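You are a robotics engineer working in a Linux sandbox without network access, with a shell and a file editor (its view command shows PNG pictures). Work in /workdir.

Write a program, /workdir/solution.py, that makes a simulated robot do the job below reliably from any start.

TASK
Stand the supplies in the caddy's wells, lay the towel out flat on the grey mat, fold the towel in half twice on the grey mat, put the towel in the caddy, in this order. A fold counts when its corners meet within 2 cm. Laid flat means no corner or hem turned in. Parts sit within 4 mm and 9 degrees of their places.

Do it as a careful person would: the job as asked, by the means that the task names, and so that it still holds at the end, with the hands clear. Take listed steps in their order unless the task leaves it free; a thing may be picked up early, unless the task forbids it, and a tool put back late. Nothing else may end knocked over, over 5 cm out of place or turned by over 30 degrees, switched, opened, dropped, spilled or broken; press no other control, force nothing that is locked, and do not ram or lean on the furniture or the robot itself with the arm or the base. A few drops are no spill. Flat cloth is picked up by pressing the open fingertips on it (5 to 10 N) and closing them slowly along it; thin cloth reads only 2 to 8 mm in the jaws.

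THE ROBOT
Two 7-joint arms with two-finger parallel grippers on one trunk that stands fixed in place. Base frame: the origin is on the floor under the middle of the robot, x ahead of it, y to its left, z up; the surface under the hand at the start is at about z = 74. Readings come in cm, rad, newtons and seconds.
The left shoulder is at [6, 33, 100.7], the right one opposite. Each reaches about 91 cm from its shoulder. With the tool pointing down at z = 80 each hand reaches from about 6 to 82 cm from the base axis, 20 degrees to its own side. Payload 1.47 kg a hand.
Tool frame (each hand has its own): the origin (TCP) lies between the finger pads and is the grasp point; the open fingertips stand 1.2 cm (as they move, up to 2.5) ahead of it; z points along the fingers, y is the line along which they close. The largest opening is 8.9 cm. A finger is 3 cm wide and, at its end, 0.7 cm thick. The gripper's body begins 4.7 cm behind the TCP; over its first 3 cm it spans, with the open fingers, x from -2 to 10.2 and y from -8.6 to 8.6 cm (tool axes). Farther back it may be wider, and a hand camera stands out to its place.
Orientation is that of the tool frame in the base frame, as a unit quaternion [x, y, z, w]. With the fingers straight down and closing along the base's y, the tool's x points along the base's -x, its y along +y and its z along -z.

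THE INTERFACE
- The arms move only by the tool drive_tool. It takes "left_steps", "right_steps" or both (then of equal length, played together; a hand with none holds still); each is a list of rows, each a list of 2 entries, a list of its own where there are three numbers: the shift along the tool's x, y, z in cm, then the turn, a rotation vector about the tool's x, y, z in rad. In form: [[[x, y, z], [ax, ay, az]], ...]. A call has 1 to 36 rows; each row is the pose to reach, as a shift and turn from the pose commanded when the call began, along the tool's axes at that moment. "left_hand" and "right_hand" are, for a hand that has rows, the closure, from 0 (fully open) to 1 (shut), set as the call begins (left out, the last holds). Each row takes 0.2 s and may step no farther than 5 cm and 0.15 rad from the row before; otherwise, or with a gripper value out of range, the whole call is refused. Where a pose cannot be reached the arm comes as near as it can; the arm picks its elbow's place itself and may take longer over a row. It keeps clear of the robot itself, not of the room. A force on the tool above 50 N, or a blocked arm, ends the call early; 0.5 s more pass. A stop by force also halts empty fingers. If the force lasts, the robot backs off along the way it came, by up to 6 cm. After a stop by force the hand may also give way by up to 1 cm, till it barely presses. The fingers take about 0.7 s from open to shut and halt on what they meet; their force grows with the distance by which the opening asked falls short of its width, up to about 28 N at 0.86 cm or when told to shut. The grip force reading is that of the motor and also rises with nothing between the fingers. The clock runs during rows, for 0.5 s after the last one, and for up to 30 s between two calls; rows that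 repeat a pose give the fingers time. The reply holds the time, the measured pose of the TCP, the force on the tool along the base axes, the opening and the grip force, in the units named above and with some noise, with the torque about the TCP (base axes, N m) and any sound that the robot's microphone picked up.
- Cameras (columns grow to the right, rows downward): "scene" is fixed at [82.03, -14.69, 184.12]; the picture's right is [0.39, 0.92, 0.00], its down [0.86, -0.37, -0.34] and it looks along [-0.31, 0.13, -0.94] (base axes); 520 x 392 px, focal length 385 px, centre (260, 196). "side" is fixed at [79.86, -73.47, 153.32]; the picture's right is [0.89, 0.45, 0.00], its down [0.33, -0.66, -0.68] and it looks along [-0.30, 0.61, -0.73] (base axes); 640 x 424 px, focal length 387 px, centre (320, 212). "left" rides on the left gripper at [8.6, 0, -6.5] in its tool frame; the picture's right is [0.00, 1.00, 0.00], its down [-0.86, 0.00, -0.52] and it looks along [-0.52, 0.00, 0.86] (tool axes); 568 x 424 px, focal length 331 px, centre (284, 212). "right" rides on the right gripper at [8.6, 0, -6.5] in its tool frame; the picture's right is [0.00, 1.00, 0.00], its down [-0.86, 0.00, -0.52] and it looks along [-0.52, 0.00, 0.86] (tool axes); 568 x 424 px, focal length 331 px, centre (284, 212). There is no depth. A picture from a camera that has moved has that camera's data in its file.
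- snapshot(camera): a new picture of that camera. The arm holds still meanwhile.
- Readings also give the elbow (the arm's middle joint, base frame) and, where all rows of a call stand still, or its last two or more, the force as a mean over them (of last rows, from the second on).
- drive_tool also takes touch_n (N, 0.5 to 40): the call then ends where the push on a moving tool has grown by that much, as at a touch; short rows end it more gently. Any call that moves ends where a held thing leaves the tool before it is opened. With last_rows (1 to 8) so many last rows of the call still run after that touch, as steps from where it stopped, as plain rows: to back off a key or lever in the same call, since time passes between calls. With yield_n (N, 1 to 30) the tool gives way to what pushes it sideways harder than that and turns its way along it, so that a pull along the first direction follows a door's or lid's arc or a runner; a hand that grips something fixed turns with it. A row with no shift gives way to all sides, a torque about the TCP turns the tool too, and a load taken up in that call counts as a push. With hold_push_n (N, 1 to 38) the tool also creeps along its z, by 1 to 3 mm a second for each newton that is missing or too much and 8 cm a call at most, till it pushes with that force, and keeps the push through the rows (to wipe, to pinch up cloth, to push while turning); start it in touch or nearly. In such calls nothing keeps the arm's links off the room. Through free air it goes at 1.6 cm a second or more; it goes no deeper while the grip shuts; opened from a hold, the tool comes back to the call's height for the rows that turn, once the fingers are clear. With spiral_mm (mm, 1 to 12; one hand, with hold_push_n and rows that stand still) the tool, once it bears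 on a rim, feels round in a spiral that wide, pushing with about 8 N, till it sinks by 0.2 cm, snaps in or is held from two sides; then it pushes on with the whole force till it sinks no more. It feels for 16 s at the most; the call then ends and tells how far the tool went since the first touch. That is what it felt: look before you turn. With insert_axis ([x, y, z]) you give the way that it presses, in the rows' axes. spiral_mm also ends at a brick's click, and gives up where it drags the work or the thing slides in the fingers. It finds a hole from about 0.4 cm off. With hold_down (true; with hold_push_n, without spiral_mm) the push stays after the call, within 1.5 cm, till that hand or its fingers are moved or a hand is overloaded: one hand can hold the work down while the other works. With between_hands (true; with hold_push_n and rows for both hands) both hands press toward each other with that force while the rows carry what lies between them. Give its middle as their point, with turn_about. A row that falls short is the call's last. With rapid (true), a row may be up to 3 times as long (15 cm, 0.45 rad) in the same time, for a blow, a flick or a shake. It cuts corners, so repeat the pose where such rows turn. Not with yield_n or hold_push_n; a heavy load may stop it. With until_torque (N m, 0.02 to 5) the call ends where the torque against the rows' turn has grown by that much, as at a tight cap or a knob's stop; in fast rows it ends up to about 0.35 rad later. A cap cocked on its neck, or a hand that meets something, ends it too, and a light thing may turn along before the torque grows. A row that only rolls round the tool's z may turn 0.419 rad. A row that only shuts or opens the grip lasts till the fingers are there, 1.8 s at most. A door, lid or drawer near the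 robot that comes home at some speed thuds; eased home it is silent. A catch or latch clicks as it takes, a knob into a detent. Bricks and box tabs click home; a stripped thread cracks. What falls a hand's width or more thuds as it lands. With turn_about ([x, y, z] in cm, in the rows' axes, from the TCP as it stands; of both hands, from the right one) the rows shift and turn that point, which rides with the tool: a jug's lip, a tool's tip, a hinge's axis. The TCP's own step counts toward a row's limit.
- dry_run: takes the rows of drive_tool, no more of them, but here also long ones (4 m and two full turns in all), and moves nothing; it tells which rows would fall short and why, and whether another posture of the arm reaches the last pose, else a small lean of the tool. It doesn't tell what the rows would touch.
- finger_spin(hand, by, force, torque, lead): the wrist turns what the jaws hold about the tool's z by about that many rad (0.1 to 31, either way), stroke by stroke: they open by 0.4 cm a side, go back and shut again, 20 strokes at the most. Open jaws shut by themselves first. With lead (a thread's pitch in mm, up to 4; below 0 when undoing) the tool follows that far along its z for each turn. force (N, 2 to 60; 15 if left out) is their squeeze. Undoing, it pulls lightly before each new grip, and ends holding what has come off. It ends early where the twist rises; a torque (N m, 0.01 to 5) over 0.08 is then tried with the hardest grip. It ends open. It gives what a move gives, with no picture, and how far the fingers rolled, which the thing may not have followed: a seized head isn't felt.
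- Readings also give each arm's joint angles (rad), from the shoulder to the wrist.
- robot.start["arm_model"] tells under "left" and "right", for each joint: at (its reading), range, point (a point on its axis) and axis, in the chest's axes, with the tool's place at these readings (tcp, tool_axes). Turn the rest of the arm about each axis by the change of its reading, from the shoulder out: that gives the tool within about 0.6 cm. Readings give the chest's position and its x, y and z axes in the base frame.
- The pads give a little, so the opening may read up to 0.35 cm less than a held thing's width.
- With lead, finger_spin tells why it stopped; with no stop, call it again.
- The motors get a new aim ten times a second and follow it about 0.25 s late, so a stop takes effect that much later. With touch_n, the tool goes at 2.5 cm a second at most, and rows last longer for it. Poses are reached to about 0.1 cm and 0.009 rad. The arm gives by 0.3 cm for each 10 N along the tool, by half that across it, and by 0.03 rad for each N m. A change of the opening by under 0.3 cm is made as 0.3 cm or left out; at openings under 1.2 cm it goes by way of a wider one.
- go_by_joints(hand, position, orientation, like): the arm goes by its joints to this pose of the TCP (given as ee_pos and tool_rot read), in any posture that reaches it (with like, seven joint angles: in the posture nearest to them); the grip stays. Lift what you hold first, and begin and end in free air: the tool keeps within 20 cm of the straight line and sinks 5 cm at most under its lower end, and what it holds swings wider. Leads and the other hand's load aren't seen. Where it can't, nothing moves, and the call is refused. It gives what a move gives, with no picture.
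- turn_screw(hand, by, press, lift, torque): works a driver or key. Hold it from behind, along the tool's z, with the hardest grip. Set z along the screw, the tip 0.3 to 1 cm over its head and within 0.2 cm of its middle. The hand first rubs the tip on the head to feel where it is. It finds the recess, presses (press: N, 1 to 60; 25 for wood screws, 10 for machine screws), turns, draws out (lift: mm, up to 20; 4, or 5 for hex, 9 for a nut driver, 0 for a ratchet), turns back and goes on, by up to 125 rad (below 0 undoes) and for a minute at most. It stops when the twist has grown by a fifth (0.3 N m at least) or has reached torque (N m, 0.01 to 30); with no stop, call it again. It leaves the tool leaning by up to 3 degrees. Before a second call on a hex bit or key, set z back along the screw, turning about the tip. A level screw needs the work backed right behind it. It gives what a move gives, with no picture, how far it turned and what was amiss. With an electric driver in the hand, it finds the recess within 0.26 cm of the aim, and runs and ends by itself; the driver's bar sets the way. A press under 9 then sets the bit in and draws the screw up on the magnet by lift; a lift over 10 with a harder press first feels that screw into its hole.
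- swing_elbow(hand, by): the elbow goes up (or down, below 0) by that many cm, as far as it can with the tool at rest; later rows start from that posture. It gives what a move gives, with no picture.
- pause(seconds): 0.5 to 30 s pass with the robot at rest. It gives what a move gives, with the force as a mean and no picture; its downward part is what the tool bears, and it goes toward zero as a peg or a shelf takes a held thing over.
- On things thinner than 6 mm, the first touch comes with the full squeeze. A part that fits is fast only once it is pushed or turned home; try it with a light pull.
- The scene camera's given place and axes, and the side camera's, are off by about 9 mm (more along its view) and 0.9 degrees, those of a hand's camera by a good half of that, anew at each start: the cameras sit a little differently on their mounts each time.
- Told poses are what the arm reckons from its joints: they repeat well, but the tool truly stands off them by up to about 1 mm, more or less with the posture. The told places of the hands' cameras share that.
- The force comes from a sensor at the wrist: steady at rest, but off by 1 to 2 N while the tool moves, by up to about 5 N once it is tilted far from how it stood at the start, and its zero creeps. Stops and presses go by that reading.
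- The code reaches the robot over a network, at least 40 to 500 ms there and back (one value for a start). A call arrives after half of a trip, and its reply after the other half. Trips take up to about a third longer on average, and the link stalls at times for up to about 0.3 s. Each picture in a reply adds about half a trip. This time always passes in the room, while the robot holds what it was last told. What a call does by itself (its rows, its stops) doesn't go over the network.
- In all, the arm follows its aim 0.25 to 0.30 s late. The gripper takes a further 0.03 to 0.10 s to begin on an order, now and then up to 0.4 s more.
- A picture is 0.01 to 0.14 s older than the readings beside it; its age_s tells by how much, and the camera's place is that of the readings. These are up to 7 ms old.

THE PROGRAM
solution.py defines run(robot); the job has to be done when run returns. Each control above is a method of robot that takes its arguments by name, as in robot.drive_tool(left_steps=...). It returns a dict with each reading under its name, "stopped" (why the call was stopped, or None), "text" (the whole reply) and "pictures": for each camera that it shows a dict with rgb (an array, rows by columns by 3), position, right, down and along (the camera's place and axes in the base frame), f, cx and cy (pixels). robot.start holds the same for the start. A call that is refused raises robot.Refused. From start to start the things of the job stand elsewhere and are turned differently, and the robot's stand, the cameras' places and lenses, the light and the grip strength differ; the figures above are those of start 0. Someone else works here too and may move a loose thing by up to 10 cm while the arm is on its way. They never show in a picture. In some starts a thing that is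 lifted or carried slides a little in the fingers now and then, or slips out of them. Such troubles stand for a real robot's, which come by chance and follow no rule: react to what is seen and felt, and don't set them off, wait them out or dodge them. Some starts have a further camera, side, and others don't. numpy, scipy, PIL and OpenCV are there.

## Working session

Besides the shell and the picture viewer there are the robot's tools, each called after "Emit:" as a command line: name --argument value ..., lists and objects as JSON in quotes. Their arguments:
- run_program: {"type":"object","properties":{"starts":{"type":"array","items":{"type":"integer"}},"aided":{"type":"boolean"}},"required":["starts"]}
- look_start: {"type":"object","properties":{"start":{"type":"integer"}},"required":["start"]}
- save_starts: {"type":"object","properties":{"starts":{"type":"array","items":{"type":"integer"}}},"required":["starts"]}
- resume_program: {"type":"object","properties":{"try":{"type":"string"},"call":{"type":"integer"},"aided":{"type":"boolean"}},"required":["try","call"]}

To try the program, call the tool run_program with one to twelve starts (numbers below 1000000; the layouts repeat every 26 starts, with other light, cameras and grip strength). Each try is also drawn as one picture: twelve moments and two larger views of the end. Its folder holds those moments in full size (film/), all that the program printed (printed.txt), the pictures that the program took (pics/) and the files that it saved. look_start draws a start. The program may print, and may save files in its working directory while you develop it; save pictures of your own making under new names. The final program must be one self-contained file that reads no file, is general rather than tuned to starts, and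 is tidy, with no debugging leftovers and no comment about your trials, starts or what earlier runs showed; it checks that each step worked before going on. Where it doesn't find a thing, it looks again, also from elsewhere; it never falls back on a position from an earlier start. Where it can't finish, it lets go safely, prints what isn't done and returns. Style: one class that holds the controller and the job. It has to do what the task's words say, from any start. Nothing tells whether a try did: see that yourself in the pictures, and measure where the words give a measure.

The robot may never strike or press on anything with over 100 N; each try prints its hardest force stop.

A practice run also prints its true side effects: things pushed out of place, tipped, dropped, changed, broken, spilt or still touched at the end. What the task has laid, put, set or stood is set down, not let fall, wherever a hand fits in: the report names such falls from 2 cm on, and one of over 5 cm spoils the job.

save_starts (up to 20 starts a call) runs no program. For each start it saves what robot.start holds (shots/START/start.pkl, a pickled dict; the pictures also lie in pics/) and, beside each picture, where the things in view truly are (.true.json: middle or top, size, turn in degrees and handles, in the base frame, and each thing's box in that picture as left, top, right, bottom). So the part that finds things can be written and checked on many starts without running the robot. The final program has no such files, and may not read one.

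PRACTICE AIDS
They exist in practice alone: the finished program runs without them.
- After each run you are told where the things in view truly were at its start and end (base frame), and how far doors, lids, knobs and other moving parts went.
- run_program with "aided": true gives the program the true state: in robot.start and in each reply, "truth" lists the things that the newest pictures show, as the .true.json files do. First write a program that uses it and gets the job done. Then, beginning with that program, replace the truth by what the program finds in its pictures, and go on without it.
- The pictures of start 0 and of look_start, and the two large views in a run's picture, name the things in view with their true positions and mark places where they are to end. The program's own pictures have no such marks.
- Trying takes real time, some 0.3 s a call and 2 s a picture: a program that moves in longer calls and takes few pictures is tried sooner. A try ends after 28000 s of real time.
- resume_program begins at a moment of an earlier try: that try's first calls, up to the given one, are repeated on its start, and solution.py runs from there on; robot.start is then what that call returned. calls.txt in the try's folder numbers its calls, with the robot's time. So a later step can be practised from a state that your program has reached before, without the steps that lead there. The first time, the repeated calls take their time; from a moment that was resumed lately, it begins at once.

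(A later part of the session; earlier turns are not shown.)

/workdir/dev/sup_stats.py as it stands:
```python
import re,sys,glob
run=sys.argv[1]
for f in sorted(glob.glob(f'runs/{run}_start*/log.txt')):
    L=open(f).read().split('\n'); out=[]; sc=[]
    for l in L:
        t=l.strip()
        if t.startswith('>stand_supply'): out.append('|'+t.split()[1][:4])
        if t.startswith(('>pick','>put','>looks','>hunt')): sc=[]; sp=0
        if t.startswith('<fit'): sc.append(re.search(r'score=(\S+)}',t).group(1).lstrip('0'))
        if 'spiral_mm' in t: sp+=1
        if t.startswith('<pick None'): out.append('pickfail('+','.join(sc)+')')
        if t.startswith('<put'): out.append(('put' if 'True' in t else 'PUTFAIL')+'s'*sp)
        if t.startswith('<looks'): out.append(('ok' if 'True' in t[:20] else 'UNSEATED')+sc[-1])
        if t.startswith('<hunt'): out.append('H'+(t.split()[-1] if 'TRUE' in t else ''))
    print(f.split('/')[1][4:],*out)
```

Emit:
run_program --starts '[56,64,72,66,62,55,54,57,65,76,59,63]' --aided true

```text
start 56: the program ran to its end; ended at 1053 s after 375 calls; force stops 0; side effects: none; picture: runs/025_start56/film.png
truly, at the start (base frame, cm): receiver battery middle [51.9, 15.3, 76.8], turned 88.0 degrees; shaft oiler middle [34.5, 15.3, 78.1], turned -85.0 degrees; spares case middle [60.3, 6.3, 76.3], turned 66.0 degrees; grease pot middle [45.4, 13.5, 76.3], turned -109.0 degrees; cell tester middle [67.3, 11.6, 77.2], turned -161.0 degrees; towel middle [65.1, -12.9, 76.4], its own corners [[68.7, -5.7, 74.3], [58.6, -10.6, 74.4], [56.5, -23.7, 74.4], [71.7, -6.3, 76.7]], 22% lying open; grey mat top [49.0, -44.2, 74.0], turned 90.0 degrees; caddy top [39.5, -9.6, 74.4], turned 90.0 degrees; pond caddy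 middle [39.5, -6.2, 75.5], turned -90.0 degrees; knurled nut middle [33.5, 31.0, 74.9], turned -90.0 degrees; scrap tray middle [50.5, 31.0, 75.5], turned -90.0 degrees; chipped propeller middle [33.5, 38.0, 75.3], turned -90.0 degrees
truly, at the end (base frame, cm): receiver battery middle [29.5, 4.2, 77.2], turned 0.0 degrees; shaft oiler middle [39.7, -10.7, 75.7], turned 179.0 degrees; spares case middle [39.6, 4.0, 76.7], turned 90.0 degrees; grease pot middle [44.5, 4.0, 76.7], turned -79.0 degrees; cell tester middle [49.6, 3.9, 77.6], turned 90.0 degrees; towel middle [65.1, -12.9, 76.4], its own corners [[68.7, -5.7, 74.3], [58.6, -10.6, 74.4], [56.5, -23.7, 74.4], [71.7, -6.3, 76.7]], 22% lying open; grey mat top [49.0, -44.2, 74.0], turned 90.0 degrees; caddy top [39.4, -9.8, 74.4], turned 90.0 degrees; pond caddy middle [39.5, -6.4, 75.5], turned -90.0 degrees; propeller nozzle middle [36.5, 64.0, 75.8], turned -90.0 degrees; spinner nut middle [33.5, 51.0, 75.2], turned -90.0 degrees; knurled nut middle [33.5, 45.0, 74.9], turned -90.0 degrees; chipped propeller middle [33.5, 38.0, 75.3], turned -90.0 degrees; knurled nut middle [33.5, 31.0, 74.9], turned -90.0 degrees; scrap tray middle [50.5, 31.0, 75.5], turned -90.0 degrees
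TIME {}

start 64: the program ran to its end; ended at 1052 s after 510 calls; force stops 0; side effects: none; picture: runs/025_start64/film.png
truly, at the start (base frame, cm): receiver battery middle [54.7, 12.4, 76.8], turned -6.0 degrees; shaft oiler middle [36.2, 14.7, 78.1], turned 37.0 degrees; spares case middle [72.3, 15.0, 76.3], turned 146.0 degrees; grease pot middle [63.5, 8.3, 76.3], turned -80.0 degrees; cell tester middle [43.0, 14.6, 77.2], turned 0.0 degrees; towel middle [67.4, -13.1, 76.3], its own corners [[68.9, -5.1, 74.6], [60.6, -12.6, 74.4], [61.5, -25.7, 74.4], [73.1, -4.9, 76.4]], 24% lying open; grey mat top [49.0, -44.2, 74.0], turned 90.0 degrees; caddy top [39.5, -9.6, 74.4], turned 90.0 degrees; pond caddy middle [39.5, -6.2, 75.5], turned -90.0 degrees; knurled nut middle [33.5, 31.0, 74.9], turned -90.0 degrees; scrap tray middle [50.5, 31.0, 75.5], turned -90.0 degrees; chipped propeller middle [33.5, 38.0, 75.3], turned -90.0 degrees
truly, at the end (base frame, cm): receiver battery middle [29.8, 4.1, 77.2], turned -90.0 degrees; shaft oiler middle [34.8, 4.0, 78.5], turned 67.0 degrees; spares case middle [39.8, 3.9, 76.7], turned 89.0 degrees; grease pot middle [44.7, 3.9, 76.7], turned -50.0 degrees; cell tester middle [49.8, 3.7, 77.6], turned -91.0 degrees; towel middle [55.8, -41.4, 74.6], its own corners [[63.4, -21.4, 74.9], [63.0, -21.8, 74.3], [63.8, -61.3, 74.4], [63.8, -60.2, 75.0]], 52% lying open; grey mat top [49.0, -44.2, 74.0], turned 90.0 degrees; caddy top [39.6, -9.9, 74.4], turned 89.0 degrees; teal t-shirt middle [47.6, -78.2, 76.6], its own corners (two of the hem, then the upper outer ends) [[42.5, -88.5, 74.2], [40.8, -71.2, 74.7], [46.5, -74.1, 74.1], [47.3, -82.8, 74.1]], the middle of its top edge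 [48.9, -71.3, 75.1], 22% lying open; propeller nozzle middle [36.5, 64.0, 75.8], turned -90.0 degrees; spinner nut middle [33.5, 51.0, 75.2], turned -90.0 degrees; knurled nut middle [33.5, 45.0, 74.9], turned -90.0 degrees; chipped propeller middle [33.5, 38.0, 75.3], turned -90.0 degrees; folded teal t-shirt middle [46.0, -104.3, 75.0], turned -91.0 degrees
sup t=261 24n L h4 h1 S 80n T 100f T 100f t=514 [ 0.6 -0.4] 
 f1 0.2,0.7 0.0,1.3 ok o0.29 | f2 0.2,0.8 0.1,-0.6 5.5,-17.5 z1.5 R19.1 BAD DROP585 31n L L h4 h4 DROP697 68n L h2 h4 DROP787 60n L h5 h5 DROP873 58n L h4 h2 S 100f t=998 [4.3 2.1] 
 f1 0.4,0.4 0.0,1.1 ok TIME {}

start 72: the program ran to its end; ended at 1050 s after 496 calls; force stops 0; side effects: none; picture: runs/025_start72/film.png
truly, at the start (base frame, cm): receiver battery middle [62.4, 5.2, 76.8], turned 92.0 degrees; shaft oiler middle [29.1, 2.7, 78.1], turned -62.0 degrees; spares case middle [55.0, 3.0, 76.3], turned -164.0 degrees; grease pot middle [39.8, 5.1, 76.3], turned 91.0 degrees; cell tester middle [46.9, 2.3, 77.2], turned 133.0 degrees; towel middle [68.8, -21.1, 76.4], its own corners [[70.8, -13.6, 74.3], [61.6, -20.3, 74.5], [61.8, -33.4, 74.6], [75.1, -13.4, 76.4]], 22% lying open; grey mat top [49.0, -54.2, 74.0], turned 90.0 degrees; caddy top [39.5, -19.6, 74.4], turned 90.0 degrees; pond caddy middle [39.5, -16.2, 75.5], turned -90.0 degrees; knurled nut middle [33.5, 21.0, 74.9], turned -90.0 degrees; scrap tray middle [50.5, 21.0, 75.5], turned -90.0 degrees; chipped propeller middle [33.5, 28.0, 75.3], turned -90.0 degrees
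truly, at the end (base frame, cm): receiver battery middle [29.8, -5.7, 77.2], turned 180.0 degrees; shaft oiler middle [34.8, -5.7, 78.5], turned -120.0 degrees; spares case middle [39.8, -5.8, 76.7], turned -90.0 degrees; grease pot middle [44.8, -5.8, 76.7], turned 61.0 degrees; cell tester middle [49.8, -5.9, 77.6], turned -90.0 degrees; towel middle [41.2, -53.8, 74.3], its own corners [[56.7, -33.9, 74.3], [25.4, -34.0, 74.7], [25.0, -73.6, 74.3], [56.5, -73.5, 74.3]], 100% lying open; grey mat top [49.0, -54.2, 74.0], turned 90.0 degrees; caddy top [39.7, -19.7, 74.4], turned 90.0 degrees; teal t-shirt middle [47.6, -88.2, 76.6], its own corners (two of the hem, then the upper outer ends) [[42.5, -98.5, 74.2], [40.8, -81.2, 74.7], [46.5, -84.1, 74.1], [47.3, -92.8, 74.1]], the middle of its top edge [49.0, -81.2, 75.1], 22% lying open; propeller nozzle middle [36.5, 54.0, 75.8], turned -90.0 degrees
sup t=231 22n L h1 h8 S 88n T 99f T 99f t=497 [0.3 0.3] 
 f1 0.7,-0.4 -0.2,1.2 ok o0.45 | f2 0.8,-0.3 0.8,-1.2 1.1,-2.1 z2.1 R2.4 ok G! DROP604 27n L L h3 h4 S 89n T 89n L c!r DROP858 55n L h3 h2 S 99f T TIME {}

start 66: the program ran to its end; ended at 1019 s after 484 calls; force stops 0; side effects: none; picture: runs/025_start66/film.png
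truly, at the start (base frame, cm): receiver battery middle [39.8, 29.8, 76.8], turned 80.0 degrees; shaft oiler middle [34.3, 27.9, 78.1], turned -37.0 degrees; spares case middle [63.1, 26.0, 76.3], turned 53.0 degrees; grease pot middle [54.1, 27.2, 76.3], turned 168.0 degrees; cell tester middle [73.8, 23.0, 77.2], turned -68.0 degrees; towel middle [66.8, 7.5, 76.4], its own corners [[68.0, 14.7, 74.3], [59.5, 7.6, 74.4], [60.8, -5.0, 74.4], [72.8, 15.9, 76.4]], 23% lying open; grey mat top [54.0, -29.2, 74.0], turned 90.0 degrees; caddy top [44.5, 5.4, 74.4], turned 90.0 degrees; scrap tray middle [55.5, 46.0, 75.5], turned -90.0 degrees; knurled nut middle [38.5, 46.0, 74.9], turned -90.0 degrees; chipped propeller middle [38.5, 53.0, 75.3], turned -90.0 degrees; pond caddy middle [44.5, 8.8, 75.5], turned -90.0 degrees; knurled nut middle [38.5, 60.0, 74.9], turned -90.0 degrees
truly, at the end (base frame, cm): receiver battery middle [34.5, 19.3, 77.2], turned 90.0 degrees; shaft oiler middle [39.6, 19.3, 78.5], turned -97.0 degrees; spares case middle [44.6, 19.3, 76.7], turned -90.0 degrees; grease pot middle [49.5, 19.3, 76.7], turned -162.0 degrees; cell tester middle [54.5, 19.4, 77.6], turned -90.0 degrees; towel middle [45.3, 6.3, 76.3], its own corners [[53.1, -2.5, 74.7], [54.8, -1.1, 74.7], [54.3, -0.2, 75.9], [53.1, -1.8, 75.6]], 23% lying open; grey mat top [54.0, -29.2, 74.0], turned 90.0 degrees; caddy top [44.5, 5.4, 74.4], turned 90.0 degrees; pond caddy middle [44.5, 8.8, 75.5], turned -90.0 degrees
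sup t=225 23n L L h4 h4 S 86n L h7 h1 S 100f t=529 [1.2 1. ] 
 f1 -0.3,0.3 -0.4,1.3 ok o0.6 | f2 -0.3,0.4 -0.6,-0.8 0.2,-2.0 z1.9 R2.5 ok left0 o1.08 G 
 bin True -0.3,-1.1 -0.5,-0.6 -1.8,-1.7 z3.2 R2.5 a269 [-9.3 -8. ] [10.   9.7] t=649
 22n L L h1 h9 A 91n T 97f t=896 [0.2 0.7] 
 f1 0.5,0.1 -0.4,1.1 ok o0.48 | f2 0.5,0.2 0.2,-1.1 0.9,-1.9 z2.2 R2.1 ok left0 o1.12 G 
 bin True 1.7,1.4 1.2,2.3 0.0,0.7 z1.9 R2.6 a288 [-8.8 -7.9] [10.7 10. ] t=1018
 {}

start 62: the program ran to its end; ended at 971 s after 479 calls; force stops 0; side effects: none; picture: runs/025_start62/film.png
truly, at the start (base frame, cm): receiver battery middle [35.4, 32.9, 76.8], turned -148.0 degrees; shaft oiler middle [25.8, 31.6, 78.1], turned -174.0 degrees; spares case middle [45.1, 36.1, 76.3], turned 6.0 degrees; grease pot middle [74.2, 25.5, 76.3], turned 61.0 degrees; cell tester middle [62.0, 33.9, 77.2], turned 144.0 degrees; towel middle [66.1, 9.0, 76.3], its own corners [[70.4, 15.6, 74.3], [59.7, 12.0, 74.4], [56.1, -0.6, 74.4], [73.6, 14.8, 77.0]], 23% lying open; grey mat top [49.0, -24.2, 74.0], turned 90.0 degrees; caddy top [39.5, 10.4, 74.4], turned 90.0 degrees; pond caddy middle [39.5, 13.8, 75.5], turned -90.0 degrees; knurled nut middle [33.5, 51.0, 74.9], turned -90.0 degrees; scrap tray middle [50.5, 51.0, 75.5], turned -90.0 degrees
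truly, at the end (base frame, cm): receiver battery middle [29.4, 24.2, 77.2], turned -90.0 degrees; shaft oiler middle [34.6, 24.3, 78.5], turned 127.0 degrees; spares case middle [39.5, 24.3, 76.7], turned -90.0 degrees; grease pot middle [44.5, 24.2, 76.7], turned 62.0 degrees; cell tester middle [49.5, 24.2, 77.6], turned 90.0 degrees; towel middle [40.4, 10.8, 76.3], its own corners [[49.4, 3.2, 75.9], [48.5, 2.5, 76.0], [48.4, 3.2, 74.7], [48.7, 3.3, 75.3]], 23% lying open; grey mat top [49.0, -24.2, 74.0], turned 90.0 degrees; caddy top [39.5, 10.4, 74.4], turned 90.0 degrees; pond caddy middle [39.5, 13.8, 75.5], turned -90.0 degrees; teal t-shirt middle [47.6, -58.2, 76.6], its own corners (two of the hem, then the upper outer ends) [[42.5, -68.5, 74.2], [40.8, -51.2, 74.7], [46.5, -54.1, 74.1], [47.2, -62.8, 74.1]], the middle of its top edge [48.9, -51.3, 75.1], 22% lying open
sup t=240 23n L h3 h1 S 100f T 99f T 99f t=499 [ 0.3 -1. ] 
 f1 0.2,0.9 0.5,1.2 ok o0.56 | f2 0.2,0.9 0.9,0.6 0.5,-0.3 z2.0 R1.2 ok left0 o1.04 G 
 bin True 0.1,-0.6 0.0,-1.4 -0.1,-0.9 z4.2 R1.4 a259 [-10.2  -7.7] [9.7 9.1] t=618
 22n L L h1 h4 A 98f T 100f t=853 [0.6 0.1] 
 f1 0.0,0.5 0.1,1.4 ok o0.56 | f2 0.0,0.5 0.5,0.1 0.5,-0.7 z2.0 R1.3 ok left0 o1.04 G 
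 bin True 0.3,0.1 1.0,0.0 0.1,-0.7 z2.0 R1.1 a275 [-9.1 -8.1] [9.8 8.8] t=970
 {'short': 4}

start 55: the program ran to its end; ended at 1053 s after 497 calls; force stops 0; side effects: pc towel is still touched; picture: runs/025_start55/film.png
truly, at the start (base frame, cm): receiver battery middle [68.0, 26.0, 76.8], turned 37.0 degrees; shaft oiler middle [28.8, 32.8, 78.1], turned -5.0 degrees; spares case middle [60.2, 26.7, 76.3], turned 13.0 degrees; grease pot middle [34.9, 33.8, 76.3], turned 33.0 degrees; cell tester middle [55.5, 31.6, 77.2], turned -177.0 degrees; towel middle [73.0, 11.2, 76.3], its own corners [[76.7, 17.7, 74.3], [66.3, 13.9, 74.4], [63.4, 1.2, 74.5], [81.3, 17.3, 76.4]], 23% lying open; grey mat top [49.0, -24.2, 74.0], turned 90.0 degrees; caddy top [39.5, 10.4, 74.4], turned 90.0 degrees; pond caddy middle [39.5, 13.8, 75.5], turned -90.0 degrees; knurled nut middle [33.5, 51.0, 74.9], turned -90.0 degrees; scrap tray middle [50.5, 51.0, 75.5], turned -90.0 degrees; chipped propeller middle [33.5, 58.0, 75.3], turned -90.0 degrees
truly, at the end (base frame, cm): receiver battery middle [29.7, 24.3, 77.2], turned 90.0 degrees; shaft oiler middle [34.7, 24.2, 78.5], turned -66.0 degrees; spares case middle [39.6, 24.2, 76.7], turned -89.0 degrees; grease pot middle [44.7, 24.3, 76.7], turned 32.0 degrees; cell tester middle [49.7, 24.3, 77.6], turned 91.0 degrees; towel middle [39.0, -19.0, 75.8], its own corners [[47.8, -21.7, 74.3], [46.5, -26.6, 74.3], [48.0, -27.5, 74.3], [49.2, -26.3, 74.3]], 23% lying open; grey mat top [49.0, -24.2, 74.0], turned 90.0 degrees; caddy top [39.7, 10.3, 74.4], turned 90.0 degrees; pond caddy middle [39.7, 13.7, 75.5], turned -90.0 degrees; knurled nut middle [33.5, 51.0, 74.9], turned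 -90.0 degrees
sup t=250 23n L h3 h2 S 85n T 100f T 100f t=518 [ 0.8 -0.9] 
 f1 0.5,0.8 0.4,1.2 ok o0.6 | f2 0.5,0.8 1.5,0.2 1.2,-0.6 z2.0 R1.6 ok left0 o1.32 G 
 bin True 0.7,-0.8 0.5,-1.5 0.0,-1.5 z2.7 R1.6 a264 [-8.8 -7.6] [10.4  9.2] t=637
 22n L L h3 h3 DROP767 40n L h4 h1 S 100f T 100f t=954 [ 1.  -1.2] 
 f1 0.2,0.5 -0.2,0.7 ok o0.43 | f2 0.2,0.5 0.3,1.2 0.5,-0.7 z2.0 R1.9 BAD DROP1025 27n TIME {}

start 54: the program ran to its end; ended at 1014 s after 461 calls; force stops 0; side effects: none; picture: runs/025_start54/film.png
truly, at the start (base frame, cm): receiver battery middle [75.9, 39.2, 76.8], turned -83.0 degrees; shaft oiler middle [67.6, 34.8, 78.1], turned -96.0 degrees; spares case middle [47.7, 38.1, 76.3], turned -75.0 degrees; grease pot middle [33.8, 40.3, 76.3], turned 155.0 degrees; cell tester middle [57.7, 42.9, 77.2], turned 2.0 degrees; towel middle [73.2, 16.4, 76.4], its own corners [[77.3, 22.9, 74.3], [66.5, 19.3, 74.4], [63.7, 6.2, 74.5], [80.6, 22.1, 76.0]], 22% lying open; grey mat top [54.0, -19.2, 74.0], turned 90.0 degrees; caddy top [44.5, 15.4, 74.4], turned 90.0 degrees; knurled nut middle [38.5, 56.0, 74.9], turned -90.0 degrees; scrap tray middle [55.5, 56.0, 75.5], turned -90.0 degrees; chipped propeller middle [38.5, 63.0, 75.3], turned -90.0 degrees; knurled nut middle [38.5, 70.0, 74.9], turned -90.0 degrees; pond caddy middle [44.5, 18.8, 75.5], turned -90.0 degrees; spinner nut middle [38.5, 76.0, 75.2], turned -90.0 degrees
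truly, at the end (base frame, cm): receiver battery middle [34.8, 29.6, 77.2], turned -91.0 degrees; shaft oiler middle [39.8, 29.4, 78.5], turned -97.0 degrees; spares case middle [44.8, 29.2, 76.7], turned -91.0 degrees; grease pot middle [49.8, 29.1, 76.7], turned 155.0 degrees; cell tester middle [54.8, 29.1, 77.6], turned -91.0 degrees; towel middle [45.5, 15.5, 76.4], its own corners [[53.9, 7.1, 76.2], [53.6, 7.6, 77.8], [51.9, 6.3, 75.1], [52.1, 6.7, 75.7]], 22% lying open; grey mat top [54.0, -19.2, 74.0], turned 90.0 degrees; caddy top [44.5, 15.4, 74.4], turned 89.0 degrees; pond caddy middle [44.6, 18.8, 75.5], turned -91.0 degrees
sup t=296 22n L h4 h1 S 83n T 100f t=501 [0.7 0. ] 
 f1 -0.1,0.4 0.2,0.8 ok o0.48 | f2 0.0,0.5 0.4,0.4 0.4,-0.6 z2.2 R1.2 ok left0 o1.48 G 
 bin True 0.7,0.0 0.9,-0.9 -0.3,-1.4 z3.2 R1.7 a260 [-8.7 -9. ] [10.3  8.4] t=622
 22n L L h3 h1 S 100f T 97n A 100f t=898 [-0.3  0.4] 
 f1 -0.5,0.2 -0.4,1.0 ok o0.53 | f2 -0.5,0.4 -0.7,0.4 -0.2,-1.0 z2.2 R1.5 ok left0 o1.12 G 
 bin True 0.2,0.4 2.0,0.8 1.7,1.3 z3.8 R2.2 a252 [-8.4 -8.9] [9.8 8.8] t=1014
 {}

start 57: the program ran to its end; ended at 792 s after 407 calls; force stops 0; side effects: none; picture: runs/025_start57/film.png
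truly, at the start (base frame, cm): receiver battery middle [66.0, 37.4, 76.8], turned -122.0 degrees; shaft oiler middle [55.4, 36.6, 78.1], turned -3.0 degrees; spares case middle [75.8, 36.1, 76.3], turned -61.0 degrees; grease pot middle [38.9, 42.7, 76.3], turned -134.0 degrees; cell tester middle [58.3, 46.6, 77.2], turned -137.0 degrees; towel middle [66.3, 13.8, 76.4], its own corners [[70.7, 19.5, 74.3], [59.7, 17.2, 74.4], [55.3, 4.7, 74.6], [74.3, 19.0, 75.9]], 23% lying open; grey mat top [49.0, -14.2, 74.0], turned 90.0 degrees; caddy top [39.5, 20.4, 74.4], turned 90.0 degrees; scrap tray middle [50.5, 61.0, 75.5], turned -90.0 degrees; knurled nut middle [33.5, 61.0, 74.9], turned -90.0 degrees; pond caddy middle [39.5, 23.8, 75.5], turned -90.0 degrees; chipped propeller middle [33.5, 68.0, 75.3], turned -90.0 degrees; knurled nut middle [33.5, 75.0, 74.9], turned -90.0 degrees
truly, at the end (base frame, cm): receiver battery middle [29.4, 34.1, 77.2], turned -91.0 degrees; shaft oiler middle [34.4, 34.2, 78.5], turned -3.0 degrees; spares case middle [39.4, 34.3, 76.7], turned 90.0 degrees; grease pot middle [44.4, 34.2, 76.7], turned -167.0 degrees; cell tester middle [49.4, 34.3, 77.6], turned -90.0 degrees; towel middle [40.8, 20.6, 76.1], its own corners [[48.8, 13.2, 76.3], [49.7, 13.9, 75.8], [49.9, 13.5, 75.2], [49.7, 13.4, 74.7]], 24% lying open; grey mat top [49.0, -14.2, 74.0], turned 90.0 degrees; caddy top [39.4, 20.3, 74.4], turned 90.0 degrees; pond caddy middle [39.4, 23.7, 75.5], turned -90.0 degrees; teal t-shirt middle [47.6, -48.2, 76.6], its own corners (two of the hem, then the upper outer ends) [[42.5, -58.5, 74.2], [40.8, -41.2, 74.7], [46.5, -44.1, 74.1], [47.2, -52.8, 74.1]], the middle of its top edge [48.9, -41.3, 75.1],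 22% lying open; folded teal t-shirt middle [45.0, -74.7, 77.1], turned -89.0 degrees
sup t=208 23n L h3 h1 S 95n T 99f t=404 [-0.1  1.9] 
 f1 -0.2,0.3 0.3,0.7 ok o0.44 | f2 -0.1,0.2 0.4,-0.2 0.3,-1.3 z2.0 R1.6 ok left0 o1.32 G 
 bin True 0.8,0.7 0.0,-0.8 -1.2,-0.9 z2.4 R2.6 a263 [-7.5 -7.6] [11.8  9.4] t=515
 22n L L h4 h1 S 100f t=675 [0.9 2.7] 
 f1 0.5,-0.2 -0.6,0.9 ok o0.48 | f2 0.5,-0.3 0.1,-0.2 0.8,-2.0 z2.0 R2.2 ok left0 o0.84 G 
 bin True 0.2,0.1 0.0,0.5 -0.9,-0.2 z2.3 R1.1 a281 [-8.8 -7.9] [11.3  9.2] t=792
 {'short': 2}

start 65: the program ran to its end; ended at 979 s after 485 calls; force stops 0; side effects: none; picture: runs/025_start65/film.png
truly, at the start (base frame, cm): receiver battery middle [73.6, 62.5, 76.8], turned -60.0 degrees; shaft oiler middle [46.3, 71.8, 78.1], turned 27.0 degrees; spares case middle [64.6, 73.1, 76.3], turned -6.0 degrees; grease pot middle [30.2, 72.4, 76.3], turned 103.0 degrees; cell tester middle [59.7, 66.3, 77.2], turned -99.0 degrees; towel middle [71.1, 46.9, 76.4], its own corners [[73.5, 54.2, 74.3], [63.9, 48.2, 74.4], [63.7, 35.4, 74.4], [78.1, 54.1, 76.5]], 23% lying open; grey mat top [49.0, 15.8, 74.0], turned 90.0 degrees; caddy top [39.5, 50.4, 74.4], turned 90.0 degrees; teal t-shirt middle [47.6, -18.3, 76.6], its own corners (two of the hem, then the upper outer ends) [[42.4, -28.5, 74.2], [40.8, -11.2, 74.7], [46.5, -14.2, 74.1], [47.2, -22.8, 74.1]], the middle of its top edge [48.9, -11.3, 75.1], 22% lying open; knurled nut middle [33.5, 91.0, 74.9], turned -90.0 degrees; pond caddy middle [39.5, 53.8, 75.5], turned -90.0 degrees; chipped propeller middle [33.5, 98.0, 75.3], turned -90.0 degrees
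truly, at the end (base frame, cm): receiver battery middle [29.6, 64.3, 77.2], turned 1.0 degrees; shaft oiler middle [34.6, 64.2, 78.5], turned -4.0 degrees; spares case middle [39.7, 64.2, 76.7], turned 89.0 degrees; grease pot middle [44.5, 64.2, 76.7], turned 42.0 degrees; cell tester middle [49.7, 64.1, 77.6], turned -91.0 degrees; towel middle [39.9, 50.6, 76.4], its own corners [[48.9, 43.0, 75.8], [47.9, 43.1, 74.7], [48.7, 43.8, 77.8], [49.5, 43.2, 76.2]], 21% lying open; grey mat top [49.0, 15.8, 74.0], turned 90.0 degrees; caddy top [39.5, 50.3, 74.4], turned 89.0 degrees; pond caddy middle [39.5, 53.7, 75.5], turned -91.0 degrees; folded teal t-shirt middle [45.0, -44.7, 77.1], turned -89.0 degrees; folded teal t-shirt middle [46.0, -44.3, 75.0], turned -91.0 degrees
sup t=221 23n L h1 h11 A 100f t=363 [0.5 1.7] 
 f1 -0.5,0.3 -0.4,1.1 ok o0.47 | f2 -0.5,0.3 -0.6,0.2 -0.6,-1.3 z2.7 R1.6 ok left0 o1.08 G 
 bin True 0.2,0.2 1.0,0.5 0.2,0.5 z3.7 R1.1 a263 [-10.2  -7.7] [9.1 9.3] t=477
 22n L L h1 h2 S 52n L w0 DROP727 45n L h1 h8 A 100f t=867 [1.2 0. ] 
 f1 -0.2,0.3 0.0,0.4 ok o0.47 | f2 -0.1,0.2 -0.1,0.3 -0.6,-1.5 z2.8 R1.9 ok left0 o1.05 G 
 bin True 1.0,-0.1 1.6,0.1 0.8,0.7 z3.8 R1.6 a234 [-10.6  -7.9] [10.2  7.7] t=979
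 {}

start 76: the program ran to its end; ended at 1050 s after 502 calls; force stops 0; side effects: pc towel is still touched; picture: runs/025_start76/film.png
truly, at the start (base frame, cm): receiver battery middle [42.6, 68.4, 76.8], turned 73.0 degrees; shaft oiler middle [68.6, 69.6, 78.1], turned 29.0 degrees; spares case middle [51.7, 69.2, 76.3], turned -165.0 degrees; grease pot middle [32.8, 69.9, 76.3], turned -82.0 degrees; cell tester middle [64.8, 60.4, 77.2], turned -27.0 degrees; towel middle [71.5, 43.2, 76.4], its own corners [[75.4, 49.7, 74.5], [64.8, 45.9, 74.4], [62.1, 32.8, 74.4], [79.5, 48.7, 76.0]], 23% lying open; grey mat top [54.0, 10.8, 74.0], turned 90.0 degrees; caddy top [44.5, 45.4, 74.4], turned 90.0 degrees; knurled nut middle [38.5, 86.0, 74.9], turned -90.0 degrees; chipped propeller middle [38.5, 93.0, 75.3], turned -90.0 degrees; teal t-shirt middle [52.6, -23.2, 76.6], its own corners (two of the hem, then the upper outer ends) [[47.5, -33.5, 74.2], [45.8, -16.2, 74.7], [51.5, -19.1, 74.1], [52.2, -27.8, 74.1]], the middle of its top edge [53.9, -16.3, 75.1], 22% lying open; pond caddy middle [44.5, 48.8, 75.5], turned -90.0 degrees; knurled nut middle [38.5, 100.0, 74.9], turned -90.0 degrees
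truly, at the end (base frame, cm): receiver battery middle [34.8, 59.1, 77.2], turned 90.0 degrees; shaft oiler middle [39.7, 59.0, 78.5], turned -2.0 degrees; spares case middle [44.8, 58.9, 76.7], turned -90.0 degrees; grease pot middle [49.8, 58.9, 76.7], turned -115.0 degrees; cell tester middle [54.8, 58.8, 77.6], turned 90.0 degrees; towel middle [58.0, 17.7, 75.2], its own corners [[66.5, 25.0, 75.6], [66.4, 24.4, 76.1], [65.5, 27.8, 74.3], [65.7, 28.5, 75.2]], 28% lying open; grey mat top [54.0, 10.8, 74.0], turned 90.0 degrees; caddy top [44.6, 45.0, 74.4], turned 90.0 degrees; teal t-shirt middle [52.6, -23.2, 76.6], its own corners (two of the hem, then the upper outer ends) [[47.5, -33.5, 74.2], [45.8, -16.2, 74.7], [51.5, -19.1, 74.1], [52.2, -27.8, 74.1]], the middle of its top edge [53.9, -16.3, 75.1], 22% lying open; pond caddy middle [44.7, 48.4, 75.5], turned -90.0 degrees; folded teal t-shirt middle [50.0, -49.7, 77.1], turned -89.0 degrees
sup t=308 23n L h1 h9 A 99f t=455 [1.5 0.8] 
 f1 -0.5,0.6 0.1,0.4 ok o0.49 | f2 -0.5,0.6 -0.2,0.1 -0.1,-1.5 z2.1 R2.1 ok left0 o1.12 G 
 bin True 0.2,0.2 1.3,0.4 0.5,0.9 z3.2 R1.4 a243 [-10.1  -8.2] [9.6 8.1] t=568
 20n L L h4 h1 S 67n L L L h4 h5 S 100f T 99f t=959 [-1.   1.7] 
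 f1 0.2,0.7 0.6,1.3 ok o0.0 o1.08 | f2 0.2,0.6 1.4,-2.8 1.3,-3.0 z2.1 R3.8 BAD DROP1037 28n TIME {}

start 59: the program ran to its end; ended at 991 s after 442 calls; force stops 0; side effects: none; picture: runs/025_start59/film.png
truly, at the start (base frame, cm): receiver battery middle [57.0, 22.2, 76.8], turned -72.0 degrees; shaft oiler middle [34.0, 35.7, 78.1], turned -135.0 degrees; spares case middle [58.0, 32.8, 76.3], turned 22.0 degrees; grease pot middle [43.8, 34.8, 76.3], turned -130.0 degrees; cell tester middle [67.5, 32.3, 77.2], turned -138.0 degrees; towel middle [63.7, 4.8, 76.4], its own corners [[64.8, 12.0, 74.3], [56.4, 5.0, 74.4], [58.0, -8.3, 74.3], [69.1, 13.3, 77.1]], 24% lying open; grey mat top [49.0, -24.2, 74.0], turned 90.0 degrees; caddy top [39.5, 10.4, 74.4], turned 90.0 degrees; pond caddy middle [39.5, 13.8, 75.5], turned -90.0 degrees; knurled nut middle [33.5, 51.0, 74.9], turned -90.0 degrees; scrap tray middle [50.5, 51.0, 75.5], turned -90.0 degrees
truly, at the end (base frame, cm): receiver battery middle [29.7, 24.6, 77.2], turned -1.0 degrees; shaft oiler middle [34.7, 24.6, 78.5], turned -167.0 degrees; spares case middle [39.7, 24.5, 76.7], turned -91.0 degrees; grease pot middle [44.6, 24.4, 76.7], turned -130.0 degrees; cell tester middle [49.7, 24.4, 77.6], turned 89.0 degrees; towel middle [40.4, 10.7, 76.3], its own corners [[47.9, 2.2, 74.7], [48.5, 2.6, 75.1], [49.0, 3.6, 75.6], [48.1, 3.2, 76.7]], 22% lying open; grey mat top [49.0, -24.2, 74.0], turned 90.0 degrees; caddy top [39.5, 10.6, 74.4], turned 89.0 degrees; pond caddy middle [39.5, 14.0, 75.5], turned -91.0 degrees; teal t-shirt middle [47.6, -58.2, 76.6], its own corners (two of the hem, then the upper outer ends) [[42.5, -68.5, 74.2], [40.8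, -51.2, 74.7], [46.5, -54.1, 74.1], [47.2, -62.8, 74.1]], the middle of its top edge [48.9, -51.3, 75.1], 22% lying open
sup t=281 24n L h6 h4 A 99f T 100f t=511 [0.4 0.5] 
 f1 0.3,0.1 -0.2,1.3 ok o0.4 | f2 0.3,0.1 0.7,-0.7 0.8,-2.0 z2.3 R2.2 ok left0 o1.27 G 
 bin True 1.0,-0.6 0.1,-0.6 -1.4,-1.2 z3.6 R2.5 a260 [-8.7 -8.2] [10.8  8.3] t=638
 22n L! DROP682 20n L L h1 h8 A 99f t=860 [1.6 0.4] 
 f1 -0.7,0.9 -0.6,1.1 ok o0.44 | f2 -0.6,0.9 -0.9,0.0 0.0,-1.3 z2.3 R2.3 ok left0 o1.08 G 
 bin True 0.6,0.4 1.1,1.4 0.2,1.0 z2.7 R1.8 a267 [-9.2 -8.2] [10.   9.1] t=990
 {}

start 63: the program ran to its end; ended at 1038 s after 472 calls; force stops 0; side effects: none; picture: runs/025_start63/film.png
truly, at the start (base frame, cm): receiver battery middle [28.7, 32.4, 76.8], turned -151.0 degrees; shaft oiler middle [44.0, 32.4, 78.1], turned -6.0 degrees; spares case middle [51.1, 34.5, 76.3], turned 65.0 degrees; grease pot middle [57.3, 28.2, 76.3], turned 110.0 degrees; cell tester middle [73.2, 22.6, 77.2], turned -67.0 degrees; towel middle [64.8, 9.7, 76.3], its own corners [[63.2, 17.3, 74.3], [57.4, 7.7, 74.4], [63.5, -4.5, 74.4], [69.1, 20.0, 76.6]], 23% lying open; grey mat top [49.0, -24.2, 74.0], turned 90.0 degrees; caddy top [39.5, 10.4, 74.4], turned 90.0 degrees; pond caddy middle [39.5, 13.8, 75.5], turned -90.0 degrees
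truly, at the end (base frame, cm): receiver battery middle [29.8, 24.2, 77.2], turned -90.0 degrees; shaft oiler middle [34.7, 24.2, 78.5], turned -5.0 degrees; spares case middle [39.8, 24.0, 76.7], turned 90.0 degrees; grease pot middle [44.7, 24.0, 76.7], turned 110.0 degrees; cell tester middle [49.8, 24.0, 77.6], turned -90.0 degrees; towel middle [40.5, 10.7, 76.4], its own corners [[49.4, 3.4, 74.7], [49.4, 3.4, 75.4], [49.4, 3.4, 76.1], [48.6, 3.1, 76.4]], 23% lying open; grey mat top [49.0, -24.2, 74.0], turned 90.0 degrees; caddy top [39.6, 10.2, 74.4], turned 90.0 degrees; pond caddy middle [39.6, 13.6, 75.5], turned -90.0 degrees; teal t-shirt middle [47.6, -58.3, 76.6], its own corners (two of the hem, then the upper outer ends) [[42.4, -68.5, 74.2], [40.8, -51.2, 74.7], [46.5, -54.2, 74.1], [47.2, -62.8, 74.1]], the middle of its top edge [48.9, -51.3, 75.1], 22% lying open
sup t=378 23n L h1 h8 A 100f t=549 [1.  1.1] 
 f1 -0.2,0.5 -0.2,1.1 ok o0.48 | f2 -0.1,0.4 -0.2,0.2 0.4,-1.4 z2.0 R1.9 ok left0 o1.2 G 
 bin True 0.1,0.3 -0.3,-0.7 -1.8,-1.5 z3.0 R2.6 a278 [-8.1 -7.8] [10.8 10.2] t=677
 23n L c!r DROP730 39n L L h4 h2 A 99f t=910 [0.6 1.2] 
 f1 -0.6,0.6 -0.1,1.4 ok o0.48 | f2 -0.5,0.7 0.0,-0.3 0.1,-1.4 z2.3 R2.2 ok left0 o0.96 G 
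 bin True 0.0,0.0 0.0,0.0 -0.8,-0.3 z2.4 R0.9 a266 [-9.  -7.6] [10.1  9.4] t=1037
 {}
```

```bash
cd /workdir; python3 dev/sup_stats.py 025; grep -nE "^ ?<(hunt|plan|pick|put)|<plan|<examine" runs/025_start56/log.txt | sed 's/  */ /g' | cut -c1-260 | tail -32 | head -22
```

```text
start54 |spar puts ok.88 |cell puts ok.66 |rece puts ok.70 |grea puts ok.79 |shaf puts ok.78
start55 |spar puts ok.86 |cell puts ok.67 |rece put ok.65 |grea put ok.80 |shaf puts ok.76
start56 |spar put ok.89 |cell put ok.66 |rece pickfail(.90,.45) H0 puts ok.72 |grea put ok.79 |shaf PUTFAIL H90 put H90 PUTFAIL H90 PUTFAIL H90 PUTFAIL H76 pickfail(.39,.41) H90 put H90 PUTFAIL H77 pickfail(.54,.48) H78 put H90
start57 |spar put ok1.01 |cell put ok.68 |rece puts ok.68 |grea puts ok.79 |shaf puts ok.72
start59 |spar put ok.92 |cell put ok.70 |rece puts ok.73 |grea puts ok.74 |shaf put ok.76
start62 |spar put ok.86 |cell put ok.66 |rece put ok1.05 |grea put ok.79 |shaf puts ok.78
start63 |spar put ok.83 |cell H0 put ok.66 |rece put ok.99 |grea put ok.80 |shaf puts ok.78
start64 |spar put ok.85 |cell put ok.67 |rece pickfail(.88,.44) H0 puts ok.92 |grea put ok.75 |shaf puts ok.77
start65 |spar put ok1.00 |cell put ok.70 |rece puts ok.74 |grea put ok.79 |shaf put ok.82
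start66 |spar put ok.85 |cell put ok.62 |rece put ok.68 |grea put ok.79 |shaf put ok.74
start72 |spar put ok.98 |cell put ok.68 |rece put ok.75 |grea put ok.79 |shaf puts ok.78
start76 |spar PUTFAIL H0 puts ok.99 |cell puts ok.69 |rece puts ok.76 |grea puts ok.77 |shaf puts ok.84
874: <hunt None TRUE [38.1, -3.1, 76.6] 172.0 76
877: <plan {hand=left grip=[39.02 -6.46 0.47 2.54 0. -0. ] width=2.60 xy=[ 39.63 -11.58 0. ] lean=-0.52 yaw=1.57 place=[ 0. 0. -0.6] turn=(yaw-119 z[-0.49 -0. -0.87]) cost=0.66} TRUE [38.1, -3.1, 76.6] 172.0 76
883: <plan {hand=left grip=[39.11 -6.36 0.47 2.68 0. -0. ] width=2.60 xy=[ 39.63 -11.58 0. ] lean=-0.52 yaw=1.57 place=[ 0. 0. -0.6] turn=(yaw-119 z[-0.49 -0. -0.87]) cost=0.68} TRUE [38.1, -3.1, 76.6] 172.0 76
891: <pick None TRUE [30.2, -6.1, 75.7] 35.0 90
947: <examine {place=[30.79 -7.19 1.69] turn=(yaw-145 z[-0.57 0.82 0. ]) score=0.76} TRUE [30.2, -6.1, 75.7] 35.0 90
948: <hunt None TRUE [30.2, -6.1, 75.7] 35.0 90
951: <plan {hand=right grip=[30.79 -7.19 1.09 2.18 0. 0. ] width=2.60 xy=[39.65 -9.52 0. ] lean=0.00 yaw=4.71 place=[ 0. 0. -0.6] turn=(yaw90 z[-1. 0. -0.]) cost=7.19} TRUE [30.2, -6.1, 75.7] 35.0 90
957: <plan {hand=right grip=[30.62 -7.22 1.09 2.18 0. 0. ] width=2.60 xy=[39.65 -9.52 0. ] lean=0.00 yaw=4.71 place=[ 0. 0. -0.6] turn=(yaw90 z[-1. 0. -0.]) cost=7.59} TRUE [30.2, -6.1, 75.7] 35.0 90
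965: <pick {hand=right grip=[30.62 -7.22 1.09 2.18 0. 0. ] width=2.60 xy=[39.65 -9.52 0. ] lean=0.00 yaw=4.71 place=[-0. 0. -0.6] turn=(yaw90 z[-1. 0. -0.]) cost=7.59} TRUE [30.1, -6.1, 75.7] 35.0 90
986: <put True TRUE [39.7, -10.7, 75.7] -179.0 90
1039: <examine {place=[39.67 -9.51 1.9 ] turn=(yaw-179 z[ 0.01 -1. -0. ]) score=0.72} TRUE [39.7, -10.7, 75.7] -179.0 90
1040: <hunt None TRUE [39.7, -10.7, 75.7] -179.0 90
1043: <plan {hand=right grip=[39.67 -8.99 2.22 4.72 -0.01 1.05] width=2.60 xy=[ 39.67 -11.67 0. ] lean=-0.52 yaw=3.14 place=[-0.53 -0. -0.29] turn=(yaw-97 z[-0.5 0. -0.87]) cost=2.03} TRUE [39.7, -10.7, 75.7] -179.0 90
1049: <plan {hand=right grip=[39.76 -8.93 2.22 4.72 -0. 1.05] width=2.60 xy=[ 39.67 -11.67 0. ] lean=-0.52 yaw=3.14 place=[-0.53 0. -0.29] turn=(yaw-97 z[-0.5 0. -0.87]) cost=2.03} TRUE [39.7, -10.7, 75.7] -179.0 90
1057: <pick {hand=right grip=[39.76 -8.93 2.22 4.72 -0. 1.05] width=2.60 xy=[ 39.67 -11.67 0. ] lean=-0.52 yaw=3.14 place=[-0.51 0. -0.31] turn=(yaw-97 z[-0.5 0. -0.87]) cost=2.03} TRUE [39.7, -10.7, 75.7] -179.0 90
1060: <put False TRUE [38.8, -3.2, 76.6] 9.0 77
1113: <examine {place=[38.31 -5.23 1.12] turn=(yaw156 z[ 0.16 -0.45 0.88]) score=0.41} TRUE [38.8, -3.2, 76.6] 9.0 77
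1286: <hunt None TRUE [38.8, -3.2, 76.6] 9.0 77
1289: <plan {hand=left grip=[38.31 -5.23 0.52 1.92 0. -0. ] width=2.60 xy=[ 39.61 -11.62 0. ] lean=0.50 yaw=2.09 place=[ 0. 0. -0.6] turn=(yaw134 z[ 0.48 -0. -0.88]) cost=0.57} TRUE [38.8, -3.2, 76.6] 9.0 77
1295: <plan {hand=left grip=[38.18 -5.93 0.52 2.82 0. -0. ] width=2.60 xy=[ 39.61 -11.62 0. ] lean=0.50 yaw=2.09 place=[ 0. 0. -0.6] turn=(yaw134 z[ 0.48 -0. -0.88]) cost=0.60} TRUE [38.8, -3.2, 76.6] 9.0 77
1301: <pick None TRUE [38.9, -3.5, 76.5] 7.0 78
1357: <examine {place=[38.42 -5.59 1.15] turn=(yaw139 z[ 0.16 -0.44 0.88]) score=0.44} TRUE [38.9, -3.6, 76.5] 7.0 78
```

```bash
cd /workdir && ls && ls src dev && wc -l src/* && cat mk.sh
```

```text
__pycache__
dev
mk.sh
pics
runs
sh2.py
shots
show.py
solution.py
src
start0
tools.py
v
dev:
base0.py
base1.py
base2.py
base3.py
base4.py
base5.py
cal.py
cal2.py
cal3.py
faces.py
ftip.py
ftip2.py
hooks.py
mkres.py
mock.py
off.py
queue.txt
res_f2.py
run_fold.py
run_job.py
run_list.py
run_reach.py
run_spread.py
run_sup.py
stats.py
sup0.py
sup_stats.py
t1.py
t10.py
t11.py
t12.py
t2.py
t3.py
t4.py
t5.py
t6.py
t7.py
t8.py
t9.py
tell.py

src:
a_head.py
b_move.py
c_see.py
d_supplies.py
e_spread.py
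f_fold.py
  154 src/a_head.py
  157 src/b_move.py
  148 src/c_see.py
  331 src/d_supplies.py
  357 src/e_spread.py
  163 src/f_fold.py
 1310 total
cat src/*.py > solution.py; [ -n "$1" ] && cat dev/hooks.py dev/tell.py dev/$1.py >> solution.py; python3 -m py_compile solution.py && wc -l solution.py
```

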